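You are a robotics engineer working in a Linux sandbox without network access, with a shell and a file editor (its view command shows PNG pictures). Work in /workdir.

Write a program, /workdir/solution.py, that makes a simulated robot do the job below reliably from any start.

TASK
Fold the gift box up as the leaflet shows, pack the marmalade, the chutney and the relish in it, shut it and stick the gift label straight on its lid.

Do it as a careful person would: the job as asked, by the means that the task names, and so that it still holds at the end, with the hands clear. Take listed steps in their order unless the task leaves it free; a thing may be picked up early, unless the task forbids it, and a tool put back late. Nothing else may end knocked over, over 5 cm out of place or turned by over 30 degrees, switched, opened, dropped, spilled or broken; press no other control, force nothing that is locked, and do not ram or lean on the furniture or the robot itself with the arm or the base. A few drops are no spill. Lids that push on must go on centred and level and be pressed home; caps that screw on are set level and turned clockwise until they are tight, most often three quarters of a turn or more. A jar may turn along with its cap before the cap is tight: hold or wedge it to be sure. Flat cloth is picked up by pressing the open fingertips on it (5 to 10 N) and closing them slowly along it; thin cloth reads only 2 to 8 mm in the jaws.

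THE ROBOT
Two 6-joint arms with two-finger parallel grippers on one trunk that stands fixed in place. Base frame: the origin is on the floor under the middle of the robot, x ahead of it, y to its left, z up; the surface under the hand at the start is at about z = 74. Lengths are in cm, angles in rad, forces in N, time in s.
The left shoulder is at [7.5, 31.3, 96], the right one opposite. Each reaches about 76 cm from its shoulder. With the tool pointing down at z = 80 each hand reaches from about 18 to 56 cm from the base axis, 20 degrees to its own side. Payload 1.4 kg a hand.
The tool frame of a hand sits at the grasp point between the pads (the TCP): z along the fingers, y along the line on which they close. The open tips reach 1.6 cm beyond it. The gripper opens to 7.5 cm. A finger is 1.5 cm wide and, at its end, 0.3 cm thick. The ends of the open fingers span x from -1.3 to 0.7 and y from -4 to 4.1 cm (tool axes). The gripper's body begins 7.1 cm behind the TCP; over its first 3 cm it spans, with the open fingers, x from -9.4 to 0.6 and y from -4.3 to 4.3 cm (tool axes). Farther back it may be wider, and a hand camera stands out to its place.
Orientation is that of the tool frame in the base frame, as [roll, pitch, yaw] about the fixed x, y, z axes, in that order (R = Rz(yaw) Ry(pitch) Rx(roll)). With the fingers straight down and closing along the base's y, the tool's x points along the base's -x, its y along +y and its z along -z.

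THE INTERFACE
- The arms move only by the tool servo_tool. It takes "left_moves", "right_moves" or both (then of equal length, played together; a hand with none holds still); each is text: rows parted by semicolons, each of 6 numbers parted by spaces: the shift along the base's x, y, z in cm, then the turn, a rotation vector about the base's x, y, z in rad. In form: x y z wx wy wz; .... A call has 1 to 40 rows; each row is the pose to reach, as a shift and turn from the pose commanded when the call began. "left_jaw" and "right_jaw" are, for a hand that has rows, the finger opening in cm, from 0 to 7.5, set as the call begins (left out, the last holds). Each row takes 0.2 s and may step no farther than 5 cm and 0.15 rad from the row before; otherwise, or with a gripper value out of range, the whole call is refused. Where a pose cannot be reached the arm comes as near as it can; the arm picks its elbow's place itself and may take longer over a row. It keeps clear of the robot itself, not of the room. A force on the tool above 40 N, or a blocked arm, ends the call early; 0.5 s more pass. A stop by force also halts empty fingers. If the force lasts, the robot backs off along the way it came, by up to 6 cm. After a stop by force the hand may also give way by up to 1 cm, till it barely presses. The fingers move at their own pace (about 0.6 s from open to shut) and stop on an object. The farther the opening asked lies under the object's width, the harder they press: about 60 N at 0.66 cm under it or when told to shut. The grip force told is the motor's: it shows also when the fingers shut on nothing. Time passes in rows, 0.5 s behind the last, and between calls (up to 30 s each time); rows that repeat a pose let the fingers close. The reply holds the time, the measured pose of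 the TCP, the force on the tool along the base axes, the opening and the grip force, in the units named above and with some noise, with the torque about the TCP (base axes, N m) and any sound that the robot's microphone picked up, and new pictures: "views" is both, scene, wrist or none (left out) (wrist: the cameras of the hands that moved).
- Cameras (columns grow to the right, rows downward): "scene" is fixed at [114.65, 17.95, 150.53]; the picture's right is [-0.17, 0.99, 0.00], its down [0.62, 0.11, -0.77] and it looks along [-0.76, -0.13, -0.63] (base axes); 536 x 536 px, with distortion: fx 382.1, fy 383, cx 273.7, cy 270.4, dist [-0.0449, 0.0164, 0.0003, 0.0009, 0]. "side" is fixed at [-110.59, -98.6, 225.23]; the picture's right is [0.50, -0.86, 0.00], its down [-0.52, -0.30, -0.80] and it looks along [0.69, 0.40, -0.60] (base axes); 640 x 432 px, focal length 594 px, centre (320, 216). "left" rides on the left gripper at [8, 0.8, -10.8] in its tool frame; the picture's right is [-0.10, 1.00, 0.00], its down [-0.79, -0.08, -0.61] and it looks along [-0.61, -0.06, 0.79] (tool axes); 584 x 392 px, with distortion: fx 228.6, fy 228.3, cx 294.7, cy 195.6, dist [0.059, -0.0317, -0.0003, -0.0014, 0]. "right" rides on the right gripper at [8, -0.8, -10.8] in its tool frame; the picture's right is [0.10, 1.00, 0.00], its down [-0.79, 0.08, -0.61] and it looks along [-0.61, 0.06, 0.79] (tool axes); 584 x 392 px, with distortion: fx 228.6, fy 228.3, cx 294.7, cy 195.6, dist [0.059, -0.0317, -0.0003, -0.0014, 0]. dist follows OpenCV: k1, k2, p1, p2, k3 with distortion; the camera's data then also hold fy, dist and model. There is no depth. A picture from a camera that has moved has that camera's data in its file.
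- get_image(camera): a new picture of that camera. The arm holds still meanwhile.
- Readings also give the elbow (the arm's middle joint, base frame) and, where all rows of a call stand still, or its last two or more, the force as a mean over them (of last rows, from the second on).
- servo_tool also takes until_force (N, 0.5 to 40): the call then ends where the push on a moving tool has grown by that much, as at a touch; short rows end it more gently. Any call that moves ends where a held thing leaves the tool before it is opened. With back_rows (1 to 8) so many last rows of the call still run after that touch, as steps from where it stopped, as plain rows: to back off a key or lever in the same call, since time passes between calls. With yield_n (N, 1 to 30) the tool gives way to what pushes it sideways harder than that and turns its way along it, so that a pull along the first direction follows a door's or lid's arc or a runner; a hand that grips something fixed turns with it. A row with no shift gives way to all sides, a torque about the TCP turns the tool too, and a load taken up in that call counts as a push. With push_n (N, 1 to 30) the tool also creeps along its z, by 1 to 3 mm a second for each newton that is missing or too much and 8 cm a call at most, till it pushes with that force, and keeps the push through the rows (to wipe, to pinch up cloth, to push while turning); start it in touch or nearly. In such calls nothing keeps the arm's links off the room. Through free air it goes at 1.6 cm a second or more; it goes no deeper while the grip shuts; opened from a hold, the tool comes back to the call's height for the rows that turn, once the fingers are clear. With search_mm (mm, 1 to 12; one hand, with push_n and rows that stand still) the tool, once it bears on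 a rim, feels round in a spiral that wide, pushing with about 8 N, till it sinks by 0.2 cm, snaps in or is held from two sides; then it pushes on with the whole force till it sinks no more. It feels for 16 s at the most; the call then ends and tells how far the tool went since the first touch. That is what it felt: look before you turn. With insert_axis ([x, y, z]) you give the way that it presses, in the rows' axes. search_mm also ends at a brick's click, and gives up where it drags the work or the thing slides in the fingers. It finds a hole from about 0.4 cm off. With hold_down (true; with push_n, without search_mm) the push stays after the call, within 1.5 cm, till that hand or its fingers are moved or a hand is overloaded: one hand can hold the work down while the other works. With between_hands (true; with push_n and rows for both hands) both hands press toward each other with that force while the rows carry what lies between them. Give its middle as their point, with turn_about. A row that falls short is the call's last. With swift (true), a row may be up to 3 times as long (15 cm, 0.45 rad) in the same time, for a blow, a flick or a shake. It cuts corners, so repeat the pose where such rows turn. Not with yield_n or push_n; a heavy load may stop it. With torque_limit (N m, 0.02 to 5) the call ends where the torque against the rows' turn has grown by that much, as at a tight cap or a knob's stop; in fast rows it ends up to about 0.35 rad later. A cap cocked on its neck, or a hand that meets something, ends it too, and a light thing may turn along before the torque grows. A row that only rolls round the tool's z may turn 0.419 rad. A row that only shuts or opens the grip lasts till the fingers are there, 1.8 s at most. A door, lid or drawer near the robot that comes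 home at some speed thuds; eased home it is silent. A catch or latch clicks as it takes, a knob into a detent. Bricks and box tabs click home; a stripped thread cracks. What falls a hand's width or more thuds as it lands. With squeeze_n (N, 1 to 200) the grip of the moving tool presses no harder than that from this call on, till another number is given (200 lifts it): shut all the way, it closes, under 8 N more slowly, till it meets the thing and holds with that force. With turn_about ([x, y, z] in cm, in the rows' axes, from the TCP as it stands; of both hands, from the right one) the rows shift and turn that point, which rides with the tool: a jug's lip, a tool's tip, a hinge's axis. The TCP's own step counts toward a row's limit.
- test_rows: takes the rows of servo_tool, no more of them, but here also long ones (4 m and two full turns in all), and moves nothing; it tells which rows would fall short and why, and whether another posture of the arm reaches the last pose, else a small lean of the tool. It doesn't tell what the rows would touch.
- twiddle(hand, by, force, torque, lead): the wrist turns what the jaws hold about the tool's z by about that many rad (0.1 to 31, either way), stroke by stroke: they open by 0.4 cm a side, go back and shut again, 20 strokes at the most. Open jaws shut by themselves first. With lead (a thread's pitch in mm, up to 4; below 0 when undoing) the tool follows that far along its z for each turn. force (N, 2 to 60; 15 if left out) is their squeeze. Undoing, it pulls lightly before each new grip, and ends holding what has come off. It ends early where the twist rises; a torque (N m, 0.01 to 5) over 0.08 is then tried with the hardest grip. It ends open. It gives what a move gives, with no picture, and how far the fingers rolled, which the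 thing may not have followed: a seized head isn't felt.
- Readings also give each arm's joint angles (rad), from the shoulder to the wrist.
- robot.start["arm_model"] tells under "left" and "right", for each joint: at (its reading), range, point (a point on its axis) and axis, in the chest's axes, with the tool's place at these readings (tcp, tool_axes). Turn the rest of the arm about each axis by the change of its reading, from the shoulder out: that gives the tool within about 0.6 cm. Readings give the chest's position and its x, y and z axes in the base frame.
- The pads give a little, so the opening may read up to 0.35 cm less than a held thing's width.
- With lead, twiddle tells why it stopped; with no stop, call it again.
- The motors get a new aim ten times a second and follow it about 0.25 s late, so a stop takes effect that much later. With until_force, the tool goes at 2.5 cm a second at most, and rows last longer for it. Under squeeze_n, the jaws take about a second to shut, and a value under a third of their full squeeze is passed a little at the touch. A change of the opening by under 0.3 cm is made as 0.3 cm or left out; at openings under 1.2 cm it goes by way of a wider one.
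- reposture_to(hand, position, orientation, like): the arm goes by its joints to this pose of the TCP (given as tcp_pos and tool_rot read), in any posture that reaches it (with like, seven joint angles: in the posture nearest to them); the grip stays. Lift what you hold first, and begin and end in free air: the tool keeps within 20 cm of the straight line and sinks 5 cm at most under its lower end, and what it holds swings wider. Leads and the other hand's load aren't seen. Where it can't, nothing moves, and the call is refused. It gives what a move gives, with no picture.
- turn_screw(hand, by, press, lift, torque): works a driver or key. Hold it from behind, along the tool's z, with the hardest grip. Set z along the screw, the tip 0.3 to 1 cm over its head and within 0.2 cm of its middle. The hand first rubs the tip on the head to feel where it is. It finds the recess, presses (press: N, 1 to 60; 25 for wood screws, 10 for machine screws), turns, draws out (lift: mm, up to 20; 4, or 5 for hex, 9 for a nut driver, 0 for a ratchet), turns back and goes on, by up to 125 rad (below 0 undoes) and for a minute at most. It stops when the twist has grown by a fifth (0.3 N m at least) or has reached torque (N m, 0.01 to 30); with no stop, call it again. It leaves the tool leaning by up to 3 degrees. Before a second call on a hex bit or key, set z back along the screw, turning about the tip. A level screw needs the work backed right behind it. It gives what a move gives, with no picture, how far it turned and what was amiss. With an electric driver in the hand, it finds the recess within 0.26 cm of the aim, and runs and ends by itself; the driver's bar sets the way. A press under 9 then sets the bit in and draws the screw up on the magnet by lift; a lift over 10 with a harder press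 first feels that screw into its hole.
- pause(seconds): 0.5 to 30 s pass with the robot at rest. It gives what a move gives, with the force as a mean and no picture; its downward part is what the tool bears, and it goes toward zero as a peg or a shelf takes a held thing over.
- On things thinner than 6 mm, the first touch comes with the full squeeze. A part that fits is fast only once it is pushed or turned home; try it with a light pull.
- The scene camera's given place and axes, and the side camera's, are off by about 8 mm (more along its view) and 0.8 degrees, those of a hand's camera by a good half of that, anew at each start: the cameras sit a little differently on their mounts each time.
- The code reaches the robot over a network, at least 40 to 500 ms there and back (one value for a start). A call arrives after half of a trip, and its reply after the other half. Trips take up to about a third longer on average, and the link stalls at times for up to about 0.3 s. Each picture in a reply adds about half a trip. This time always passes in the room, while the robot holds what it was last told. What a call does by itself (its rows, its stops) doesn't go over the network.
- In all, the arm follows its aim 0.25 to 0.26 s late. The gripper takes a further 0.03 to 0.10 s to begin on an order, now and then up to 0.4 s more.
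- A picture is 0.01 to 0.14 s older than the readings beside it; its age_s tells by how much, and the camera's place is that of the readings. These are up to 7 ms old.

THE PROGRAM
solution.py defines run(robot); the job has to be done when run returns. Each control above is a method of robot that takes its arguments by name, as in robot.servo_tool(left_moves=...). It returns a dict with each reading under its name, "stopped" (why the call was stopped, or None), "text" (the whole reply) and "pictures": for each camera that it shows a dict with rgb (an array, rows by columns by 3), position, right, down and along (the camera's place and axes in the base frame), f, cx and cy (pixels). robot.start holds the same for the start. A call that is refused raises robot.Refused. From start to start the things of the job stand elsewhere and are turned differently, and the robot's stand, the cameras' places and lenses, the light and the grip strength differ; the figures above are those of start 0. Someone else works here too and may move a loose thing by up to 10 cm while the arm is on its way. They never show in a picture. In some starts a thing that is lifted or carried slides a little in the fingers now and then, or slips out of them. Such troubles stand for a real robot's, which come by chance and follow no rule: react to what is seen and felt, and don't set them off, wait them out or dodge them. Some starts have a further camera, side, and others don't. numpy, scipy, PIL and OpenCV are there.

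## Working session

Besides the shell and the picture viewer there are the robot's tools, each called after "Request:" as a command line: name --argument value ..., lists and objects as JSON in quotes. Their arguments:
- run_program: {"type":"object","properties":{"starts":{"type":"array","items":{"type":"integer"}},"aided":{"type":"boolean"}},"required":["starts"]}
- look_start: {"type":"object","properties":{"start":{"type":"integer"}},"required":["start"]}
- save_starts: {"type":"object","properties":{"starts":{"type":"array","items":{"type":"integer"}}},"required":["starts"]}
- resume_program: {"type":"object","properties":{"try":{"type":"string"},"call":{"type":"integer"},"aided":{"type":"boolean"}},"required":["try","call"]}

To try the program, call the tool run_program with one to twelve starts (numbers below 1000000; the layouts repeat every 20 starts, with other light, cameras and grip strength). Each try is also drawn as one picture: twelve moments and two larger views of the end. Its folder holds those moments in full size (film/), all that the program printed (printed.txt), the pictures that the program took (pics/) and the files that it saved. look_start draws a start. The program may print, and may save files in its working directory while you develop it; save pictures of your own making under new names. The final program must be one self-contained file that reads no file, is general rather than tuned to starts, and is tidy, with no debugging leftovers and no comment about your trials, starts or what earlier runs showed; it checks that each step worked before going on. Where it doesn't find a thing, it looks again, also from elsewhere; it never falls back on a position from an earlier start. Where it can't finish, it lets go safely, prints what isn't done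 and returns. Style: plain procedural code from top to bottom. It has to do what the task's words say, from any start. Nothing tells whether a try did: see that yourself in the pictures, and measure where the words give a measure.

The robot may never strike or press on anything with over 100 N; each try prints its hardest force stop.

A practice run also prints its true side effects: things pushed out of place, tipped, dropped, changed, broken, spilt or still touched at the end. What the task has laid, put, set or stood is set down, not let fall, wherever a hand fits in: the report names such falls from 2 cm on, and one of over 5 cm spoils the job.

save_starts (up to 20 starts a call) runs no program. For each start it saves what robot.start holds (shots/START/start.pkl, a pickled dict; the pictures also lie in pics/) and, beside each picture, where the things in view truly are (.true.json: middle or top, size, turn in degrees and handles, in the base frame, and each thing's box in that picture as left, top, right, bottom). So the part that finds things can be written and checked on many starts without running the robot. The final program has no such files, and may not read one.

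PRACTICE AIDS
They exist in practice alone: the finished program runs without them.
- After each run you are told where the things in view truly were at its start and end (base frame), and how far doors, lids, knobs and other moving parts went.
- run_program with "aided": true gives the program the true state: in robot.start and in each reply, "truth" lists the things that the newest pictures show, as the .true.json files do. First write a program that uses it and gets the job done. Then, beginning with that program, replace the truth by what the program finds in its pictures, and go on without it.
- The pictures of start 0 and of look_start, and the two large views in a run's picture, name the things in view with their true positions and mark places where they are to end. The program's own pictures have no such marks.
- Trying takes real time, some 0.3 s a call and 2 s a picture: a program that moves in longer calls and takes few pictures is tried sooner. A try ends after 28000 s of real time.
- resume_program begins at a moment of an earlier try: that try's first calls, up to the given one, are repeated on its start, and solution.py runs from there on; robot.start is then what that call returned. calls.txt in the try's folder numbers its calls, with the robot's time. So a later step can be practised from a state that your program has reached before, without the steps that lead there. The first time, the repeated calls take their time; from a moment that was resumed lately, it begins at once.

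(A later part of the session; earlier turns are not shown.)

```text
start 5: the program ran to its end; ended at 361 s after 209 calls; force stops 1, the hardest at 40 N; side effects: none; picture: runs/102_start5/film.png
truly, at the start (base frame, cm): gift box middle [33.8, 8.0, 74.1], turned -66.0 degrees; marmalade middle [29.2, 40.1, 76.7], turned -57.0 degrees; gift box inside top [34.2, 8.2, 74.3], turned -66.0 degrees; chutney middle [35.3, 45.5, 76.7], turned -48.0 degrees; relish middle [41.5, 51.0, 76.7], turned -39.0 degrees; gift label middle [45.9, -34.0, 81.5], turned -78.0 degrees; gift box front wall middle [25.7, 4.4, 74.1], turned to 0.0 degrees (shut 90.0, open 0.0); gift box right front ear middle [30.7, -6.5, 74.1], turned to -0.0 degrees (shut 90.0, open 0.0); gift box left front ear middle [20.9, 15.4, 74.1], turned to -0.0 degrees (shut 90.0, open 0.0); gift box right outer wall middle [39.2, -3.9, 74.1], turned to -0.0 degrees (shut 90.0, open 0.0); gift box left outer wall middle [28.5, 20.0, 74.1], turned to -0.0 degrees (shut 90.0, open 0.0); gift box right wall top middle [40.7, -7.2, 74.1], turned to 0.0 degrees (shut 90.0, open 0.0); gift box back wall middle [42.0, 11.7, 74.1], turned to -0.0 degrees (shut 90.0, open 0.0); gift box right back ear middle [46.7, 0.7, 74.1], turned to 0.0 degrees (shut 90.0, open 0.0); gift box left wall top middle [27.0, 23.3, 74.1], turned to 0.0 degrees (shut 90.0, open 0.0); gift box right inner wall middle [42.1, -10.4, 74.1], turned to 0.0 degrees (shut 90.0, open 0.0)
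truly, at the end (base frame, cm): gift box middle [39.3, 8.8, 79.3], turned -74.0 degrees; marmalade middle [29.2, 40.1, 76.7], turned -57.0 degrees; gift box inside top [39.6, 8.9, 79.0], turned -74.0 degrees; chutney middle [35.3, 45.5, 76.7], turned -48.0 degrees; relish middle [41.5, 51.0, 76.7], turned -39.0 degrees; gift label middle [45.9, -34.0, 81.5], turned -78.0 degrees; gift box left front ear middle [36.0, 20.3, 86.4], turned to 1.5 degrees (shut 90.0, open 0.0); gift box right front ear middle [42.5, -2.7, 86.5], turned to -1.0 degrees (shut 90.0, open 0.0); gift box left inner wall middle [34.4, 28.4, 79.6], turned to 12.3 degrees (shut 90.0, open 0.0); gift box left wall top middle [34.7, 24.9, 79.3], turned to 0.4 degrees (shut 90.0, open 0.0); gift box left outer wall middle [35.7, 21.4, 79.3], turned to 0.0 degrees (shut 90.0, open 0.0); gift box front wall middle [39.3, 8.8, 86.5], turned to 73.8 degrees (shut 90.0, open 0.0); gift box right wall top middle [44.0, -7.2, 79.3], turned to 0.4 degrees (shut 90.0, open 0.0); gift box right outer wall middle [43.0, -3.8, 79.3], turned to 0.0 degrees (shut 90.0, open 0.0); gift box right inner wall middle [45.6, -10.3, 79.6], turned to 14.3 degrees (shut 90.0, open 0.0); gift box left back ear middle [41.4, 21.9, 74.2], turned to 1.2 degrees (shut 90.0, open 0.0)
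truly, parts that move: gift box front wall turns from 90 (shut) to 0 (open) degrees: 0 at the start, 0 to 136.9 on the way, 73.8 at the end; gift box right front ear turns from 90 (shut) to 0 (open) degrees: -0 at the start, -4.1 to -0 on the way, -1 at the end; gift box left front ear turns from 90 (shut) to 0 (open) degrees: -0 at the start, -4.1 to 10.4 on the way, 1.5 at the end; gift box right outer wall turns from 90 (shut) to 0 (open) degrees: -0 at the start, -0 to 0.2 on the way, 0 at the end; gift box left outer wall turns from 90 (shut) to 0 (open) degrees: -0 at the start, -0.1 to 0.2 on the way, 0 at the end; gift box right wall top turns from 90 (shut) to 0 (open) degrees: 0 at the start, -0.5 to 0.4 on the way, 0.4 at the end; gift box back wall turns from 90 (shut) to 0 (open) degrees: -0 at the start, -0.1 to 0.5 on the way, -0 at the end; gift box right back ear turns from 90 (shut) to 0 (open) degrees: 0 at the start, -1.3 to 0.1 on the way, -1.3 at the end
cal 1.21 n=12
GAVE UP the box is not to be made out ['raise_back l ', 'fold_ear l lfe']
real 761 cpu 43 jobs 9

start 6: the program ran to its end; ended at 1217 s after 687 calls; force stops 0; side effects: none; picture: runs/102_start6/film.png
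truly, at the start (base frame, cm): gift box middle [41.3, -3.1, 74.1], turned -89.0 degrees; marmalade middle [39.5, 31.5, 76.7], turned -92.0 degrees; gift box inside top [41.7, -3.0, 74.3], turned -89.0 degrees; chutney middle [47.7, 32.5, 76.7], turned -83.0 degrees; relish middle [55.8, 33.5, 76.7], turned -74.0 degrees; gift label middle [53.3, -37.6, 81.5], turned -80.0 degrees; gift box left inner wall middle [40.9, 17.1, 74.1], turned to 0.0 degrees (shut 90.0, open 0.0); gift box left wall top middle [41.0, 13.6, 74.1], turned to 0.0 degrees (shut 90.0, open 0.0); gift box left front ear middle [32.3, 8.7, 74.1], turned to -0.0 degrees (shut 90.0, open 0.0); gift box left outer wall middle [41.0, 10.0, 74.1], turned to -0.0 degrees (shut 90.0, open 0.0); label feeder middle [57.3, -36.9, 77.7], turned -80.0 degrees; jar tray middle [47.7, 32.5, 74.6], turned -83.0 degrees; gift box right inner wall middle [41.8, -23.3, 74.1], turned to 0.0 degrees (shut 90.0, open 0.0); gift box left back ear middle [49.8, 9.1, 74.1], turned to 0.0 degrees (shut 90.0, open 0.0); gift box right wall top middle [41.7, -19.7, 74.1], turned to 0.0 degrees (shut 90.0, open 0.0); gift box front wall middle [32.4, -3.3, 74.1], turned to 0.0 degrees (shut 90.0, open 0.0)
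truly, at the end (base frame, cm): gift box middle [39.1, -0.3, 74.1], turned -93.0 degrees; marmalade middle [39.5, 31.5, 76.7], turned -92.0 degrees; gift box inside top [39.5, -0.3, 74.3], turned -93.0 degrees; chutney middle [47.7, 32.5, 76.7], turned -83.0 degrees; relish middle [55.8, 33.5, 76.7], turned -74.0 degrees; gift label middle [53.3, -37.6, 81.5], turned -80.0 degrees; gift box right inner wall middle [38.2, -16.9, 82.0], turned to 1.9 degrees (shut 90.0, open 0.0); gift box right wall top middle [38.3, -14.7, 79.3], turned to 1.0 degrees (shut 90.0, open 0.0); gift box right lid wing middle [51.7, -12.1, 83.3], turned to 0.0 degrees (shut 90.0, open 0.0); gift box right back ear middle [43.6, -10.4, 78.1], turned to 81.7 degrees (shut 90.0, open 0.0); gift box right outer wall middle [38.5, -12.3, 76.6], turned to 48.1 degrees (shut 90.0, open 0.0); gift box right front ear middle [33.9, -9.6, 78.0], turned to 87.5 degrees (shut 90.0, open 0.0); gift box left inner wall middle [39.7, 10.6, 81.0], turned to 74.1 degrees (shut 90.0, open 0.0); gift box left wall top middle [39.9, 13.6, 79.6], turned to 35.3 degrees (shut 90.0, open 0.0); gift box left front ear middle [35.0, 9.8, 78.0], turned to 81.8 degrees (shut 90.0, open 0.0); gift box lid middle [52.3, -1.0, 83.3], turned to -20.6 degrees (shut 90.0, open 0.0)
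truly, parts that move: gift box left inner wall turns from 90 (shut) to 0 (open) degrees: 0 at the start, 0 to 126.4 on the way, 74.1 at the end; gift box left wall top turns from 90 (shut) to 0 (open) degrees: 0 at the start, -3 to 64.7 on the way, 35.3 at the end; gift box left front ear turns from 90 (shut) to 0 (open) degrees: -0 at the start, -6.5 to 154.4 on the way, 81.8 at the end; gift box left outer wall turns from 90 (shut) to 0 (open) degrees: -0 at the start, -0.4 to 91 on the way, 51.6 at the end; gift box right inner wall turns from 90 (shut) to 0 (open) degrees: 0 at the start, 0 to 38.9 on the way, 1.9 at the end; gift box left back ear turns from 90 (shut) to 0 (open) degrees: 0 at the start, -1.3 to 147 on the way, 77.9 at the end; gift box right wall top turns from 90 (shut) to 0 (open) degrees: 0 at the start, -3.4 to 12.5 on the way, 1 at the end; gift box front wall turns from 90 (shut) to 0 (open) degrees: 0 at the start, 0 to 138.4 on the way, 65 at the end
cal 0.92 n=12
GAVE UP there is no room on the table to go on ['close_side l ', 'raise_side r ']
real 2660 cpu 131 jobs 25

start 7: the program ran to its end; ended at 561 s after 297 calls; force stops 0; side effects: none; picture: runs/102_start7/film.png
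truly, at the start (base frame, cm): gift box middle [32.6, -5.0, 74.1], turned -103.0 degrees; marmalade middle [63.6, 24.0, 76.7], turned 83.0 degrees; gift box inside top [32.9, -5.1, 74.3], turned -103.0 degrees; chutney middle [55.4, 23.7, 76.7], turned 92.0 degrees; relish middle [47.2, 23.3, 76.7], turned 101.0 degrees; gift label middle [34.1, -43.8, 81.5], turned -104.0 degrees; gift box right outer wall middle [29.6, -17.8, 74.1], turned to -0.0 degrees (shut 90.0, open 0.0); gift box right wall top middle [28.7, -21.3, 74.1], turned to 0.0 degrees (shut 90.0, open 0.0); gift box right front ear middle [21.3, -14.7, 74.1], turned to -0.0 degrees (shut 90.0, open 0.0); gift box right back ear middle [38.3, -18.7, 74.1], turned to 0.0 degrees (shut 90.0, open 0.0); gift box right inner wall middle [27.9, -24.7, 74.1], turned to 0.0 degrees (shut 90.0, open 0.0); gift box front wall middle [23.9, -3.0, 74.1], turned to 0.0 degrees (shut 90.0, open 0.0); gift box back wall middle [41.2, -7.1, 74.1], turned to -0.0 degrees (shut 90.0, open 0.0); gift box right lid wing middle [47.2, -19.9, 74.1], turned to 0.0 degrees (shut 90.0, open 0.0); gift box lid middle [49.7, -9.1, 74.1], turned to -0.0 degrees (shut 90.0, open 0.0); gift box left outer wall middle [35.6, 7.7, 74.1], turned to -0.0 degrees (shut 90.0, open 0.0)
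truly, at the end (base frame, cm): gift box middle [44.8, -9.3, 77.2], turned -100.0 degrees; marmalade middle [63.6, 24.0, 76.7], turned 83.0 degrees; gift box inside top [45.2, -9.3, 77.2], turned -100.0 degrees; chutney middle [55.4, 23.7, 76.7], turned 92.0 degrees; relish middle [47.2, 23.3, 76.7], turned 101.0 degrees; gift label middle [34.1, -43.8, 81.5], turned -104.0 degrees; gift box right front ear middle [39.1, -20.4, 83.2], turned to 7.5 degrees (shut 90.0, open 0.0); gift box right inner wall middle [41.5, -29.1, 77.8], turned to 11.2 degrees (shut 90.0, open 0.0); gift box right wall top middle [41.8, -25.7, 77.2], turned to 0.1 degrees (shut 90.0, open 0.0); gift box left front ear middle [45.1, 0.6, 82.6], turned to 85.3 degrees (shut 90.0, open 0.0); gift box right outer wall middle [42.5, -22.1, 77.2], turned to 0.0 degrees (shut 90.0, open 0.0); label feeder middle [38.0, -44.8, 77.7], turned -104.0 degrees; gift box front wall middle [41.0, -8.5, 83.4], turned to 73.1 degrees (shut 90.0, open 0.0); gift box left inner wall middle [48.9, 10.5, 77.8], turned to 11.9 degrees (shut 90.0, open 0.0); gift box left wall top middle [47.9, 7.2, 77.2], turned to 0.2 degrees (shut 90.0, open 0.0); gift box left outer wall middle [47.2, 3.6, 77.2], turned to 0.0 degrees (shut 90.0, open 0.0)
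truly, parts that move: gift box right outer wall turns from 90 (shut) to 0 (open) degrees: -0 at the start, -0 to 1.1 on the way, 0 at the end; gift box right wall top turns from 90 (shut) to 0 (open) degrees: 0 at the start, -0.6 to 0.3 on the way, 0.1 at the end; gift box right front ear turns from 90 (shut) to 0 (open) degrees: -0 at the start, -1.3 to 17.1 on the way, 7.5 at the end; gift box right back ear turns from 90 (shut) to 0 (open) degrees: 0 at the start, -0.9 to 0 on the way, -0.9 at the end; gift box right inner wall turns from 90 (shut) to 0 (open) degrees: 0 at the start, 0 to 38.8 on the way, 11.2 at the end; gift box front wall turns from 90 (shut) to 0 (open) degrees: 0 at the start, 0 to 134.9 on the way, 73.1 at the end; gift box back wall turns from 90 (shut) to 0 (open) degrees: -0 at the start, -0 to 58 on the way, 50.8 at the end; gift box right lid wing turns from 90 (shut) to 0 (open) degrees: 0 at the start, 0 to 0.1 on the way, 0.1 at the end
cal 1.19 n=12
GAVE UP there is no room on the table to go on ['fold_ear l lbe', 'fold_ear r rfe']
real 1290 cpu 148 jobs 13

start 8: the program ran to its end; ended at 1126 s after 659 calls; force stops 3, the hardest at 45 N; side effects: none; picture: runs/102_start8/film.png
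truly, at the start (base frame, cm): gift box middle [41.0, -6.3, 74.1], turned -76.0 degrees; marmalade middle [48.7, 29.9, 76.7], turned -128.0 degrees; gift box inside top [41.3, -6.2, 74.3], turned -76.0 degrees; chutney middle [55.9, 26.0, 76.7], turned -119.0 degrees; relish middle [63.1, 22.1, 76.7], turned -110.0 degrees; gift label middle [54.8, -47.5, 81.5], turned -60.0 degrees; gift box right front ear middle [35.4, -20.1, 74.1], turned to -0.0 degrees (shut 90.0, open 0.0); gift box right inner wall middle [45.9, -25.9, 74.1], turned to 0.0 degrees (shut 90.0, open 0.0); label feeder middle [58.3, -45.5, 77.7], turned -60.0 degrees; gift box right wall top middle [45.1, -22.5, 74.1], turned to 0.0 degrees (shut 90.0, open 0.0); gift box right outer wall middle [44.2, -19.0, 74.1], turned to -0.0 degrees (shut 90.0, open 0.0); jar tray middle [55.9, 26.0, 74.6], turned -119.0 degrees; gift box left inner wall middle [36.0, 13.3, 74.1], turned to 0.0 degrees (shut 90.0, open 0.0)
truly, at the end (base frame, cm): gift box middle [33.4, -4.6, 79.5], turned -78.0 degrees; marmalade middle [48.7, 29.9, 76.7], turned -128.0 degrees; chutney middle [55.9, 26.0, 76.7], turned -119.0 degrees; relish middle [63.1, 22.1, 76.7], turned -110.0 degrees; gift label middle [54.8, -47.5, 81.5], turned -60.0 degrees; gift box left front ear middle [33.5, 5.1, 83.5], turned to 89.5 degrees (shut 90.0, open 0.0); gift box left wall top middle [37.6, 5.9, 81.5], turned to 82.0 degrees (shut 90.0, open 0.0); gift box left outer wall middle [34.4, 5.6, 80.5], turned to 89.6 degrees (shut 90.0, open 0.0); gift box left inner wall middle [34.7, 5.0, 80.5], turned to 97.3 degrees (shut 90.0, open 0.0); gift box right front ear middle [37.3, -13.7, 83.5], turned to 85.3 degrees (shut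 90.0, open 0.0); gift box right wall top middle [41.2, -17.3, 81.1], turned to 33.1 degrees (shut 90.0, open 0.0); gift box front wall middle [34.6, -4.4, 85.9], turned to 88.4 degrees (shut 90.0, open 0.0); gift box right outer wall middle [38.1, -15.8, 80.3], turned to 50.7 degrees (shut 90.0, open 0.0); gift box right inner wall middle [42.1, -14.1, 81.6], turned to 73.7 degrees (shut 90.0, open 0.0); gift box left lid wing middle [44.4, 9.0, 75.9], turned to 2.6 degrees (shut 90.0, open 0.0); gift box right back ear middle [39.2, -13.2, 77.4], turned to 88.2 degrees (shut 90.0, open 0.0)
truly, parts that move: gift box right front ear turns from 90 (shut) to 0 (open) degrees: -0 at the start, -5.3 to 154.3 on the way, 85.3 at the end; gift box right inner wall turns from 90 (shut) to 0 (open) degrees: 0 at the start, 0 to 131.5 on the way, 73.7 at the end; gift box right wall top turns from 90 (shut) to 0 (open) degrees: 0 at the start, -0.4 to 60 on the way, 33.1 at the end; gift box right outer wall turns from 90 (shut) to 0 (open) degrees: -0 at the start, -0.7 to 90.5 on the way, 50.7 at the end; gift box left inner wall turns from 90 (shut) to 0 (open) degrees: 0 at the start, 0 to 109.8 on the way, 97.3 at the end; gift box left wall top turns from 90 (shut) to 0 (open) degrees: 0 at the start, -0.6 to 99.1 on the way, 82 at the end; gift box front wall turns from 90 (shut) to 0 (open) degrees: 0 at the start, 0 to 137.7 on the way, 88.4 at the end; gift box right back ear turns from 90 (shut) to 0 (open) degrees: 0 at the start, -1.5 to 159.5 on the way, 88.2 at the end
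cal 1.89 n=12
GAVE UP the box is not to be made out ['close_side r ', 'TROUBLE a move ended early: stopped in row 2 (right hand): the force on the tool passed its limit at 45 N (the readings are from after the stop); the commanded pose is now the measured one']
real 2520 cpu 149 jobs 29

start 10: the program ran to its end; ended at 1471 s after 753 calls; force stops 2, the hardest at 68 N; side effects: none; picture: runs/102_start10/film.png
truly, at the start (base frame, cm): gift box middle [34.4, 3.9, 74.1], turned -72.0 degrees; marmalade middle [50.6, 46.6, 76.7], turned 146.0 degrees; gift box inside top [34.8, 4.0, 74.3], turned -72.0 degrees; chutney middle [47.1, 39.2, 76.7], turned 155.0 degrees; relish middle [43.6, 31.7, 76.7], turned 164.0 degrees; gift label middle [45.6, -42.9, 81.5], turned -49.0 degrees; gift box front wall middle [25.9, 1.1, 74.1], turned to 0.0 degrees (shut 90.0, open 0.0); gift box left inner wall middle [28.2, 23.1, 74.1], turned to 0.0 degrees (shut 90.0, open 0.0); gift box left wall top middle [29.3, 19.7, 74.1], turned to 0.0 degrees (shut 90.0, open 0.0); gift box left outer wall middle [30.4, 16.3, 74.1], turned to -0.0 degrees (shut 90.0, open 0.0); gift box right front ear middle [29.7, -10.3, 74.1], turned to -0.0 degrees (shut 90.0, open 0.0); gift box left back ear middle [39.0, 18.0, 74.1], turned to 0.0 degrees (shut 90.0, open 0.0); gift box right outer wall middle [38.4, -8.6, 74.1], turned to -0.0 degrees (shut 90.0, open 0.0); gift box left front ear middle [22.4, 12.6, 74.1], turned to -0.0 degrees (shut 90.0, open 0.0); gift box right wall top middle [39.5, -12.0, 74.1], turned to 0.0 degrees (shut 90.0, open 0.0); gift box left lid wing middle [47.8, 19.8, 74.1], turned to 0.0 degrees (shut 90.0, open 0.0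)
truly, at the end (base frame, cm): gift box middle [37.6, -5.9, 74.2], turned -94.0 degrees; marmalade middle [50.6, 46.6, 76.7], turned 146.0 degrees; gift box inside top [38.0, -5.9, 74.3], turned -94.0 degrees; chutney middle [47.1, 39.2, 76.7], turned 155.0 degrees; relish middle [43.6, 31.7, 76.7], turned 164.0 degrees; gift label middle [45.6, -42.9, 81.5], turned -49.0 degrees; gift box left inner wall middle [38.2, 4.7, 80.9], turned to 73.1 degrees (shut 90.0, open 0.0); gift box left wall top middle [38.4, 7.8, 79.7], turned to 37.7 degrees (shut 90.0, open 0.0); gift box right lid wing middle [49.5, -17.8, 83.6], turned to 0.0 degrees (shut 90.0, open 0.0); gift box left front ear middle [34.0, 4.2, 77.8], turned to 81.4 degrees (shut 90.0, open 0.0); gift box right front ear middle [32.8, -15.3, 77.9], turned to 84.7 degrees (shut 90.0, open 0.0); gift box right inner wall middle [36.2, -26.0, 74.9], turned to 12.7 degrees (shut 90.0, open 0.0); gift box right back ear middle [41.8, -16.1, 78.1], turned to 80.6 degrees (shut 90.0, open 0.0); gift box left outer wall middle [38.3, 5.9, 76.8], turned to 53.3 degrees (shut 90.0, open 0.0); gift box right wall top middle [36.5, -22.5, 74.2], turned to 0.1 degrees (shut 90.0, open 0.0); gift box left lid wing middle [51.0, 4.4, 83.6], turned to 0.1 degrees (shut 90.0, open 0.0)
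truly, parts that move: gift box front wall turns from 90 (shut) to 0 (open) degrees: 0 at the start, 0 to 137.6 on the way, 73.3 at the end; gift box left inner wall turns from 90 (shut) to 0 (open) degrees: 0 at the start, 0 to 127.5 on the way, 73.1 at the end; gift box left wall top turns from 90 (shut) to 0 (open) degrees: 0 at the start, -3.8 to 69.1 on the way, 37.7 at the end; gift box left outer wall turns from 90 (shut) to 0 (open) degrees: -0 at the start, -0 to 94.2 on the way, 53.3 at the end; gift box right front ear turns from 90 (shut) to 0 (open) degrees: -0 at the start, -5.4 to 152.1 on the way, 84.7 at the end; gift box left back ear turns from 90 (shut) to 0 (open) degrees: 0 at the start, -1.3 to 158.1 on the way, 89.1 at the end; gift box right outer wall turns from 90 (shut) to 0 (open) degrees: -0 at the start, -0 to 5.6 on the way, -0 at the end; gift box left front ear turns from 90 (shut) to 0 (open) degrees: -0 at the start, -5.4 to 150.9 on the way, 81.4 at the end
cal 0.95 n=12
GAVE UP a step has failed again and again ['move [38 -6  0] c0.8 n0', 'close_side l ']
real 3064 cpu 178 jobs 32

start 11: the program ran to its end; ended at 912 s after 439 calls; force stops 0; side effects: none; picture: runs/102_start11/film.png
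truly, at the start (base frame, cm): gift box middle [37.4, -3.3, 74.1], turned -101.0 degrees; marmalade middle [34.5, 32.2, 76.7], turned -95.0 degrees; gift box inside top [37.8, -3.4, 74.3], turned -101.0 degrees; chutney middle [42.7, 32.8, 76.7], turned -86.0 degrees; relish middle [50.8, 33.3, 76.7], turned -77.0 degrees; gift label middle [40.7, -38.0, 81.5], turned -62.0 degrees; gift box right front ear middle [26.5, -13.3, 74.1], turned to -0.0 degrees (shut 90.0, open 0.0); gift box front wall middle [28.7, -1.5, 74.1], turned to 0.0 degrees (shut 90.0, open 0.0); gift box right outer wall middle [34.8, -16.1, 74.1], turned to -0.0 degrees (shut 90.0, open 0.0); gift box right wall top middle [34.1, -19.6, 74.1], turned to 0.0 degrees (shut 90.0, open 0.0); gift box right inner wall middle [33.4, -23.1, 74.1], turned to 0.0 degrees (shut 90.0, open 0.0); gift box left front ear middle [31.2, 10.2, 74.1], turned to -0.0 degrees (shut 90.0, open 0.0); gift box right back ear middle [43.6, -16.8, 74.1], turned to 0.0 degrees (shut 90.0, open 0.0); gift box back wall middle [46.2, -5.0, 74.1], turned to -0.0 degrees (shut 90.0, open 0.0); gift box left outer wall middle [40.0, 9.6, 74.1], turned to -0.0 degrees (shut 90.0, open 0.0); jar tray middle [42.7, 32.8, 74.6], turned -86.0 degrees
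truly, at the end (base frame, cm): gift box middle [41.2, -1.5, 74.1], turned -84.0 degrees; marmalade middle [34.5, 32.2, 76.7], turned -95.0 degrees; gift box inside top [41.6, -1.5, 74.3], turned -84.0 degrees; chutney middle [42.7, 32.8, 76.7], turned -86.0 degrees; relish middle [50.8, 33.3, 76.7], turned -77.0 degrees; gift label middle [40.7, -38.0, 81.5], turned -62.0 degrees; gift box left lid wing middle [48.4, 10.4, 85.6], turned to 0.1 degrees (shut 90.0, open 0.0); gift box right lid wing middle [50.7, -11.7, 85.6], turned to 0.0 degrees (shut 90.0, open 0.0); gift box left wall top middle [40.3, 8.0, 80.7], turned to 80.9 degrees (shut 90.0, open 0.0); gift box tuck flap middle [53.2, -0.3, 93.1], turned to -4.9 degrees (shut 90.0, open 0.0); gift box lid middle [49.5, -0.7, 85.6], turned to -21.7 degrees (shut 90.0, open 0.0); gift box left back ear middle [43.6, 8.3, 77.4], turned to 89.5 degrees (shut 90.0, open 0.0); gift box left inner wall middle [40.3, 7.6, 77.6], turned to 98.4 degrees (shut 90.0, open 0.0); gift box left outer wall middle [40.2, 8.3, 77.4], turned to 89.6 degrees (shut 90.0, open 0.0); gift box left front ear middle [37.0, 7.6, 77.4], turned to 89.5 degrees (shut 90.0, open 0.0); gift box right back ear middle [45.6, -11.1, 77.4], turned to 80.0 degrees (shut 90.0, open 0.0)
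truly, parts that move: gift box right front ear turns from 90 (shut) to 0 (open) degrees: -0 at the start, -4.9 to 158.3 on the way, 86 at the end; gift box front wall turns from 90 (shut) to 0 (open) degrees: 0 at the start, 0 to 137.4 on the way, 90.8 at the end; gift box right outer wall turns from 90 (shut) to 0 (open) degrees: -0 at the start, -0 to 2.3 on the way, 0.3 at the end; gift box right wall top turns from 90 (shut) to 0 (open) degrees: 0 at the start, -0.8 to 0.3 on the way, 0.2 at the end; gift box right inner wall turns from 90 (shut) to 0 (open) degrees: 0 at the start, 0 to 38.8 on the way, 11.5 at the end; gift box left front ear turns from 90 (shut) to 0 (open) degrees: -0 at the start, -4.9 to 153.6 on the way, 89.5 at the end; gift box right back ear turns from 90 (shut) to 0 (open) degrees: 0 at the start, -1.3 to 147.3 on the way, 80 at the end; gift box back wall turns from 90 (shut) to 0 (open) degrees: -0 at the start, -0 to 91.5 on the way, 87.8 at the end
cal 1.24 n=12
CRASH IndexError('list index out of range') (1561, 'hold_walls_up')
real 1919 cpu 91 jobs 19

start 12: the program ran to its end; ended at 1291 s after 715 calls; force stops 1, the hardest at 42 N; side effects: none; picture: runs/102_start12/film.png
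truly, at the start (base frame, cm): gift box middle [24.7, 4.0, 74.1], turned -110.0 degrees; marmalade middle [47.4, 36.8, 76.7], turned 74.0 degrees; gift box inside top [25.1, 3.8, 74.3], turned -110.0 degrees; chutney middle [39.3, 37.9, 76.7], turned 83.0 degrees; relish middle [31.2, 38.9, 76.7], turned 92.0 degrees; gift label middle [45.4, -35.0, 81.5], turned -40.0 degrees; label feeder middle [48.0, -31.9, 77.7], turned -40.0 degrees; jar tray middle [39.3, 37.9, 74.6], turned 83.0 degrees; gift box right inner wall middle [17.8, -15.0, 74.1], turned to 0.0 degrees (shut 90.0, open 0.0); gift box right lid wing middle [37.5, -12.5, 74.1], turned to 0.0 degrees (shut 90.0, open 0.0); gift box right back ear middle [28.9, -10.3, 74.1], turned to 0.0 degrees (shut 90.0, open 0.0); gift box right wall top middle [19.0, -11.7, 74.1], turned to -0.0 degrees (shut 90.0, open 0.0); gift box right outer wall middle [20.2, -8.4, 74.1], turned to -0.0 degrees (shut 90.0, open 0.0); gift box left inner wall middle [31.7, 22.9, 74.1], turned to 0.0 degrees (shut 90.0, open 0.0); gift box lid middle [41.3, -2.1, 74.1], turned to -0.0 degrees (shut 90.0, open 0.0); gift box tuck flap middle [49.2, -5.0, 74.1], turned to -0.0 degrees (shut 90.0, open 0.0)
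truly, at the end (base frame, cm): gift box middle [37.3, -0.4, 74.1], turned -107.0 degrees; marmalade middle [47.4, 36.8, 76.7], turned 74.0 degrees; gift box inside top [37.6, -0.5, 74.3], turned -107.0 degrees; chutney middle [39.3, 37.9, 76.7], turned 83.0 degrees; relish middle [31.2, 38.9, 76.7], turned 92.0 degrees; gift label middle [45.4, -35.0, 81.5], turned -40.0 degrees; gift box left inner wall middle [40.5, 10.2, 80.8], turned to 75.3 degrees (shut 90.0, open 0.0); gift box left wall top middle [41.4, 13.0, 79.4], turned to 36.4 degrees (shut 90.0, open 0.0); gift box left front ear middle [35.9, 10.2, 77.9], turned to 84.3 degrees (shut 90.0, open 0.0); gift box left outer wall middle [40.8, 11.0, 76.6], turned to 49.5 degrees (shut 90.0, open 0.0); gift box right lid wing middle [46.2, -14.8, 83.6], turned to 0.0 degrees (shut 90.0, open 0.0); gift box left back ear middle [44.8, 7.5, 78.1], turned to 84.1 degrees (shut 90.0, open 0.0); gift box left lid wing middle [52.7, 6.4, 83.6], turned to 0.1 degrees (shut 90.0, open 0.0); gift box front wall middle [30.8, 1.6, 77.2], turned to 69.2 degrees (shut 90.0, open 0.0); gift box right back ear middle [39.1, -12.2, 77.9], turned to 60.0 degrees (shut 90.0, open 0.0); gift box right inner wall middle [31.3, -19.7, 74.8], turned to 11.4 degrees (shut 90.0, open 0.0)
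truly, parts that move: gift box right inner wall turns from 90 (shut) to 0 (open) degrees: 0 at the start, 0 to 38.3 on the way, 11.4 at the end; gift box right lid wing turns from 90 (shut) to 0 (open) degrees: 0 at the start, 0 to 0.1 on the way, 0 at the end; gift box right back ear turns from 90 (shut) to 0 (open) degrees: 0 at the start, -1.5 to 145.8 on the way, 60 at the end; gift box right wall top turns from 90 (shut) to 0 (open) degrees: -0 at the start, -4.4 to 1.4 on the way, 0.2 at the end; gift box right outer wall turns from 90 (shut) to 0 (open) degrees: -0 at the start, -0.1 to 2.4 on the way, 0 at the end; gift box left inner wall turns from 90 (shut) to 0 (open) degrees: 0 at the start, 0 to 129.3 on the way, 75.3 at the end; gift box lid turns from 90 (shut) to 0 (open) degrees: -0 at the start, -47.8 to 7.5 on the way, -20 at the end; gift box tuck flap turns from 90 (shut) to 0 (open) degrees: -0 at the start, -23.6 to 89 on the way, -5.9 at the end
cal 1.07 n=12
GAVE UP there is no room on the table to go on ['fold_ear r rfe', 'fold_ear r rfe']
real 2971 cpu 287 jobs 30

start 13: the program ran to its end; ended at 741 s after 302 calls; force stops 0; side effects: none; picture: runs/102_start13/film.png
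truly, at the start (base frame, cm): gift box middle [34.3, -11.3, 74.1], turned -110.0 degrees; marmalade middle [59.9, 27.4, 76.7], turned 163.0 degrees; gift box inside top [34.7, -11.4, 74.3], turned -110.0 degrees; chutney middle [58.7, 19.2, 76.7], turned 172.0 degrees; relish middle [57.6, 11.1, 76.7], turned -179.0 degrees; gift label middle [36.0, -45.7, 81.5], turned -113.0 degrees; gift box front wall middle [26.0, -8.2, 74.1], turned to 0.0 degrees (shut 90.0, open 0.0); gift box right outer wall middle [29.7, -23.5, 74.1], turned to -0.0 degrees (shut 90.0, open 0.0); gift box right front ear middle [21.9, -19.5, 74.1], turned to -0.0 degrees (shut 90.0, open 0.0); gift box back wall middle [42.7, -14.4, 74.1], turned to -0.0 degrees (shut 90.0, open 0.0); gift box right wall top middle [28.5, -26.9, 74.1], turned to 0.0 degrees (shut 90.0, open 0.0); gift box right back ear middle [38.3, -25.6, 74.1], turned to 0.0 degrees (shut 90.0, open 0.0); gift box left front ear middle [30.2, 3.0, 74.1], turned to -0.0 degrees (shut 90.0, open 0.0); gift box left outer wall middle [38.8, 1.0, 74.1], turned to -0.0 degrees (shut 90.0, open 0.0); gift box right inner wall middle [27.3, -30.2, 74.1], turned to 0.0 degrees (shut 90.0, open 0.0); gift box left back ear middle [46.7, -3.1, 74.1], turned to 0.0 degrees (shut 90.0, open 0.0)
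truly, at the end (base frame, cm): gift box middle [35.4, -11.3, 79.0], turned -86.0 degrees; marmalade middle [59.9, 27.4, 76.7], turned 163.0 degrees; chutney middle [58.7, 19.2, 76.7], turned 172.0 degrees; relish middle [57.6, 11.1, 76.7], turned -179.0 degrees; gift label middle [36.0, -45.7, 81.5], turned -113.0 degrees; gift box right front ear middle [35.5, -23.3, 85.7], turned to 7.2 degrees (shut 90.0, open 0.0); gift box right inner wall middle [37.4, -31.3, 79.4], turned to 16.0 degrees (shut 90.0, open 0.0); gift box right wall top middle [36.4, -27.9, 79.0], turned to -0.0 degrees (shut 90.0, open 0.0); gift box right outer wall middle [36.2, -24.3, 79.0], turned to -0.0 degrees (shut 90.0, open 0.0); gift box left front ear middle [35.7, -1.8, 84.1], turned to 91.5 degrees (shut 90.0, open 0.0); gift box front wall middle [34.6, -11.3, 86.0], turned to 78.1 degrees (shut 90.0, open 0.0); gift box left inner wall middle [34.8, 8.8, 79.4], turned to 13.8 degrees (shut 90.0, open 0.0); gift box left wall top middle [34.3, 5.4, 79.0], turned to 0.9 degrees (shut 90.0, open 0.0); gift box left outer wall middle [34.5, 1.8, 79.0], turned to 0.1 degrees (shut 90.0, open 0.0); label feeder middle [39.7, -47.3, 77.7], turned -113.0 degrees; gift box right back ear middle [42.2, -22.9, 74.2], turned to -0.3 degrees (shut 90.0, open 0.0)
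truly, parts that move: gift box front wall turns from 90 (shut) to 0 (open) degrees: 0 at the start, 0 to 136.5 on the way, 78.1 at the end; gift box right outer wall turns from 90 (shut) to 0 (open) degrees: -0 at the start, -0.1 to 1.9 on the way, -0 at the end; gift box right front ear turns from 90 (shut) to 0 (open) degrees: -0 at the start, -3.7 to 18.6 on the way, 7.2 at the end; gift box back wall turns from 90 (shut) to 0 (open) degrees: -0 at the start, -0 to 111.7 on the way, 54.6 at the end; gift box right wall top turns from 90 (shut) to 0 (open) degrees: 0 at the start, -0.5 to 0.4 on the way, -0 at the end; gift box right back ear turns from 90 (shut) to 0 (open) degrees: 0 at the start, -1.4 to 0 on the way, -0.3 at the end; gift box left front ear turns from 90 (shut) to 0 (open) degrees: -0 at the start, -3.7 to 162.6 on the way, 91.5 at the end; gift box left outer wall turns from 90 (shut) to 0 (open) degrees: -0 at the start, -5.2 to 2.1 on the way, 0.1 at the end
cal 1.28 n=12
GAVE UP the box is not to be made out ['TROUBLE the right hand finds no free way', 'fold_ear r rfe']
real 1383 cpu 89 jobs 16

start 15: the program ran to its end; ended at 169 s after 94 calls; force stops 0; side effects: none; picture: runs/102_start15/film.png
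truly, at the start (base frame, cm): gift box middle [27.1, -14.3, 74.1], turned -84.0 degrees; marmalade middle [51.4, 4.2, 76.7], turned -50.0 degrees; gift box inside top [27.5, -14.3, 74.3], turned -84.0 degrees; chutney middle [56.8, 10.4, 76.7], turned -41.0 degrees; relish middle [62.2, 16.6, 76.7], turned -32.0 degrees; gift label middle [24.3, -63.2, 81.5], turned -93.0 degrees; gift box right back ear middle [37.1, -25.2, 74.1], turned to 0.0 degrees (shut 90.0, open 0.0); gift box right outer wall middle [28.5, -27.3, 74.1], turned to -0.0 degrees (shut 90.0, open 0.0); gift box right wall top middle [28.9, -30.9, 74.1], turned to 0.0 degrees (shut 90.0, open 0.0); gift box back wall middle [35.9, -13.3, 74.1], turned to -0.0 degrees (shut 90.0, open 0.0); gift box right inner wall middle [29.3, -34.4, 74.1], turned to 0.0 degrees (shut 90.0, open 0.0); gift box right lid wing middle [45.8, -23.4, 74.1], turned to 0.0 degrees (shut 90.0, open 0.0); gift box right front ear middle [19.7, -27.2, 74.1], turned to -0.0 degrees (shut 90.0, open 0.0); gift box lid middle [44.6, -12.3, 74.1], turned to -0.0 degrees (shut 90.0, open 0.0); gift box front wall middle [18.2, -15.3, 74.1], turned to 0.0 degrees (shut 90.0, open 0.0); gift box left back ear middle [34.4, -1.4, 74.1], turned to 0.0 degrees (shut 90.0, open 0.0)
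truly, at the end (base frame, cm): gift box middle [29.7, -15.6, 74.2], turned -104.0 degrees; marmalade middle [51.4, 4.2, 76.7], turned -50.0 degrees; gift box inside top [30.1, -15.7, 74.3], turned -104.0 degrees; chutney middle [56.8, 10.4, 76.7], turned -41.0 degrees; relish middle [62.2, 16.6, 76.7], turned -32.0 degrees; gift label middle [24.3, -63.2, 81.5], turned -93.0 degrees; gift box right inner wall middle [24.7, -35.1, 74.9], turned to 14.6 degrees (shut 90.0, open 0.0); gift box right wall top middle [25.6, -31.8, 74.2], turned to -0.3 degrees (shut 90.0, open 0.0); gift box right outer wall middle [26.4, -28.3, 74.2], turned to 0.0 degrees (shut 90.0, open 0.0); gift box left front ear middle [24.2, -1.8, 74.2], turned to 0.0 degrees (shut 90.0, open 0.0); gift box right front ear middle [18.2, -25.1, 74.2], turned to 0.0 degrees (shut 90.0, open 0.0); gift box left outer wall middle [32.9, -2.9, 74.2], turned to 0.0 degrees (shut 90.0, open 0.0); gift box left wall top middle [33.8, 0.6, 74.2], turned to -0.3 degrees (shut 90.0, open 0.0); gift box left inner wall middle [34.7, 3.9, 74.9], turned to 13.5 degrees (shut 90.0, open 0.0); gift box front wall middle [21.1, -13.4, 74.2], turned to 0.0 degrees (shut 90.0, open 0.0); gift box right back ear middle [35.2, -29.4, 74.2], turned to 0.0 degrees (shut 90.0, open 0.0)
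truly, parts that move: gift box right back ear turns from 90 (shut) to 0 (open) degrees: 0 at the start, 0 to 0 on the way, 0 at the end; gift box right outer wall turns from 90 (shut) to 0 (open) degrees: -0 at the start, -0.1 to -0 on the way, 0 at the end; gift box right wall top turns from 90 (shut) to 0 (open) degrees: 0 at the start, -0.5 to 0.4 on the way, -0.3 at the end; gift box back wall turns from 90 (shut) to 0 (open) degrees: -0 at the start, -0 to -0 on the way, -0 at the end; gift box right inner wall turns from 90 (shut) to 0 (open) degrees: 0 at the start, 0 to 39.1 on the way, 14.6 at the end; gift box right lid wing turns from 90 (shut) to 0 (open) degrees: 0 at the start, 0 to 0.1 on the way, 0.1 at the end; gift box right front ear turns from 90 (shut) to 0 (open) degrees: -0 at the start, -0 to -0 on the way, 0 at the end; gift box lid turns from 90 (shut) to 0 (open) degrees: -0 at the start, -0 to -0 on the way, -0 at the end
cal 0.92 n=12
GAVE UP a move ended early: out of reach ['pinch_up l li', 'pinch_up r tuck']
real 314 cpu 12 jobs 4
```

```bash
cd /workdir; cat lg; ./lg 102 1 200 | tail -22; echo; ./lg 102 5 200 | tail -22
```

```text
#!/bin/bash
grep -v 'unseen\|tight:' /workdir/runs/$1_start$2/log.txt | sed -E 's/ +/ /g; s/\[ /[/g; s/(\([-0-9. ]+z[-+0-9]+ x[-+0-9]+\)) \(.*/\1/' | cut -c1-${3:-170}
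228 ## > q0.52 44 -7 -41 (0.2 0.3 -1) 
228 ## 469s fold_ear l lfe
228 push 0 l 0.60 (-6.8 13.0 2.4 z+7-2-6 x-5-6-4)
228 hold r 0.55 (-3.5 -4.4 0.4 z+1+4-8 x-9-1-2)
232 glance 0.56 [-0.16 0.09] [-0.13 0.06]
234 at [-3.41 12.48 3.9 ] lag [-0.54 -0.36 -0.61] rot [-0. 2. 0.] F [-7. -1. 2.] gap 0.0 44.4
235 44 -7 -41 (0.2 0.0 -0) front=88(76) lfe=43(-0) tilt 0
236 at [-4.89 6.47 3.32] lag [0.62 0.09 -0.1 ] rot [0. -1. 0.] F [-9. 0. 1.] gap 0.0 44.9
237 44 -7 -41 (0.2 0.0 -0) front=65(76) lfe=158(-0) tilt 0
247 ## > q0.50 44 -6 -41 (-0.1 0.1 -0) front=64(76) lfe=87(83)
247 ## 513s fold_ear r rfe
247 push 0 r 0.35 (-7.4 -13.0 2.0 z+4+2-8 x+6-7+1)
247 hold l 0.61 (0.1 12.9 0.4 z+3-2-8 x-5-7-0)
251 glance 0.45 [-0.34 0.16] [-0.14 0.23]
253 at [-4.98 -12.36 3.3 ] lag [0.33 0.22 0.27] rot [1. -0. -0.] F [-2. 2. -3.] gap 0.0 44.5
254 44 -7 -41 (0.3 -0.0 -0) rfe=30(-0) tilt 1
256 at [-7.51 -9.18 3.26] lag [2.45 2.69 0.1 ] rot [6. -5. -0.] F [-4. -9. 6.] gap 0.0 44.3
257 45 -7 -40 (0.7 0.1 1) front=92(64) rfe=22(-0) tilt 0
267 ## > q0.10 52 -11 -32 (8.9 2.4 9) back=130(64) lbe=-9(-0) li=76(11) lt=66(-0) lw=88(0) rfe=12(83) ri=87(14) ro=50(-0) rt=87(-0) tuck=115(-19) TRUE front=76 back=64 rfe=22 ri=13 rt=0 ro=0 tilt 31 o
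274 ## > q0.10 60 -14 -66 (16.6 4.7 -24) back=124(64) lbe=24(-0) lfe=121(87) li=35(11) lo=76(-0) lid=50(7) rbe=21(-0) rfe=37(83) ri=5(14) ro=23(-0) rw=-12(0) tuck=139(-19) TRUE lo=0 lfe=89 front=76 rf
281 ## > q0.09 59 -11 -58 (14.7 6.5 -17) back=111(64) front=87(64) lbe=14(-0) lfe=114(87) li=-64(11) lo=121(-0) lid=37(7) rfe=0(83) ri=49(14) rt=4(-0) rw=139(0) tuck=133(-19) TRUE lo=0 lfe=89 front=76
281 {'reposture_to': (32, 39), 'servo_tool': (133, 868), 'left': (29, 38), 'right': (31, 41), 'scene': (35, 52), 'side': (21, 27)}

146 ## 240s raise_back l 
146 raise the tuck l 0.60 (27.4 5.0 1.1 z-2-5-7 x-1+8-5)
146 hold r 0.60 (0.1 -0.9 0.4 z+3+3-8 x-5+7+0)
150 glance 0.60 [-0.2 -0.04] [-0.29 0.14]
155 grip at [22.96 0.61 6.04] lag [0.2 -0.24 -0.9 ] rot [-0. -0. 0.] F [-4. 6. 4.] gap 0.21 53.3
155 hold r 0.55 (-2.0 -14.4 0.4 z-0+4-8 x-8+3+2)
161 glance 0.44 [0.01 -0.06]
164 at [6.84 0.61 23.5 ] lag [0.8 -0.25 -0.84] rot [0. -1. 0.] F [-5. 4. -0.] gap 0.2 53.5
165 34 8 26 (-0.0 0.2 1) lid=11(-0) tuck=-9(13) tilt 0
176 ## > q0.49 34 8 25 (-0.0 -0.0 0) 
176 ## 300s fold_ear l lfe
176 push -1 l -0.08 (-4.6 11.9 2.2 z-1-0-9 x+4+8-1)
176 hold r 0.59 (-3.5 -7.9 0.3 z+1+3-8 x-9-1-1)
180 glance 0.46 [-0.05 0.06] [0.19 -0.01]
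182 at [-4.37 12.04 3.4 ] lag [0.25 0.04 -0. ] rot [0. -0. 0.] F [-1. -1. 1.] gap 5.02 0.6
183 35 8 22 (0.5 -0.0 -3) front=89(73) lfe=10(0) tilt 0
184 at [-5.65 6.83 3.11] lag [1. -0.35 0.12] rot [-1. -2. 0.] F [2. 1. 3.] gap 5.01 0.3
185 35 8 19 (1.0 -0.4 -6) front=78(73) tilt 0
195 ## > q0.17 45 21 13 (15.5 8.0 -13) back=103(68) front=54(73) lfe=12(83) li=-12(12) lo=24(-0) lid=54(10) rbe=50(-0) ri=-0(14) rw=-41(0) tuck=66(-14) TRUE front=74 lfe=2 lo=0 ri=15 li=13 tilt 65 off
202 ## > q0.18 45 19 15 (14.8 6.1 -10) back=130(68) front=61(73) lfe=8(83) li=5(12) lw=-47(-0) lid=46(10) ri=101(14) rt=100(0) rw=37(0) tuck=125(-14) TRUE front=74 lfe=2 rt=0 ri=14 li=13 tilt 65 off 8
209 ## > q0.18 44 22 11 (15.4 8.5 -14) back=121(68) front=53(73) li=-0(12) lw=-10(-0) lid=67(10) rbe=16(-0) rfe=4(0) ri=-11(14) ro=7(0) rw=91(0) tuck=134(-14) TRUE front=74 rfe=-1 lfe=2 ro=0 ri=15 li=
209 {'reposture_to': (26, 31), 'servo_tool': (98, 599), 'left': (23, 25), 'right': (21, 22), 'scene': (24, 28), 'side': (17, 14)}
```

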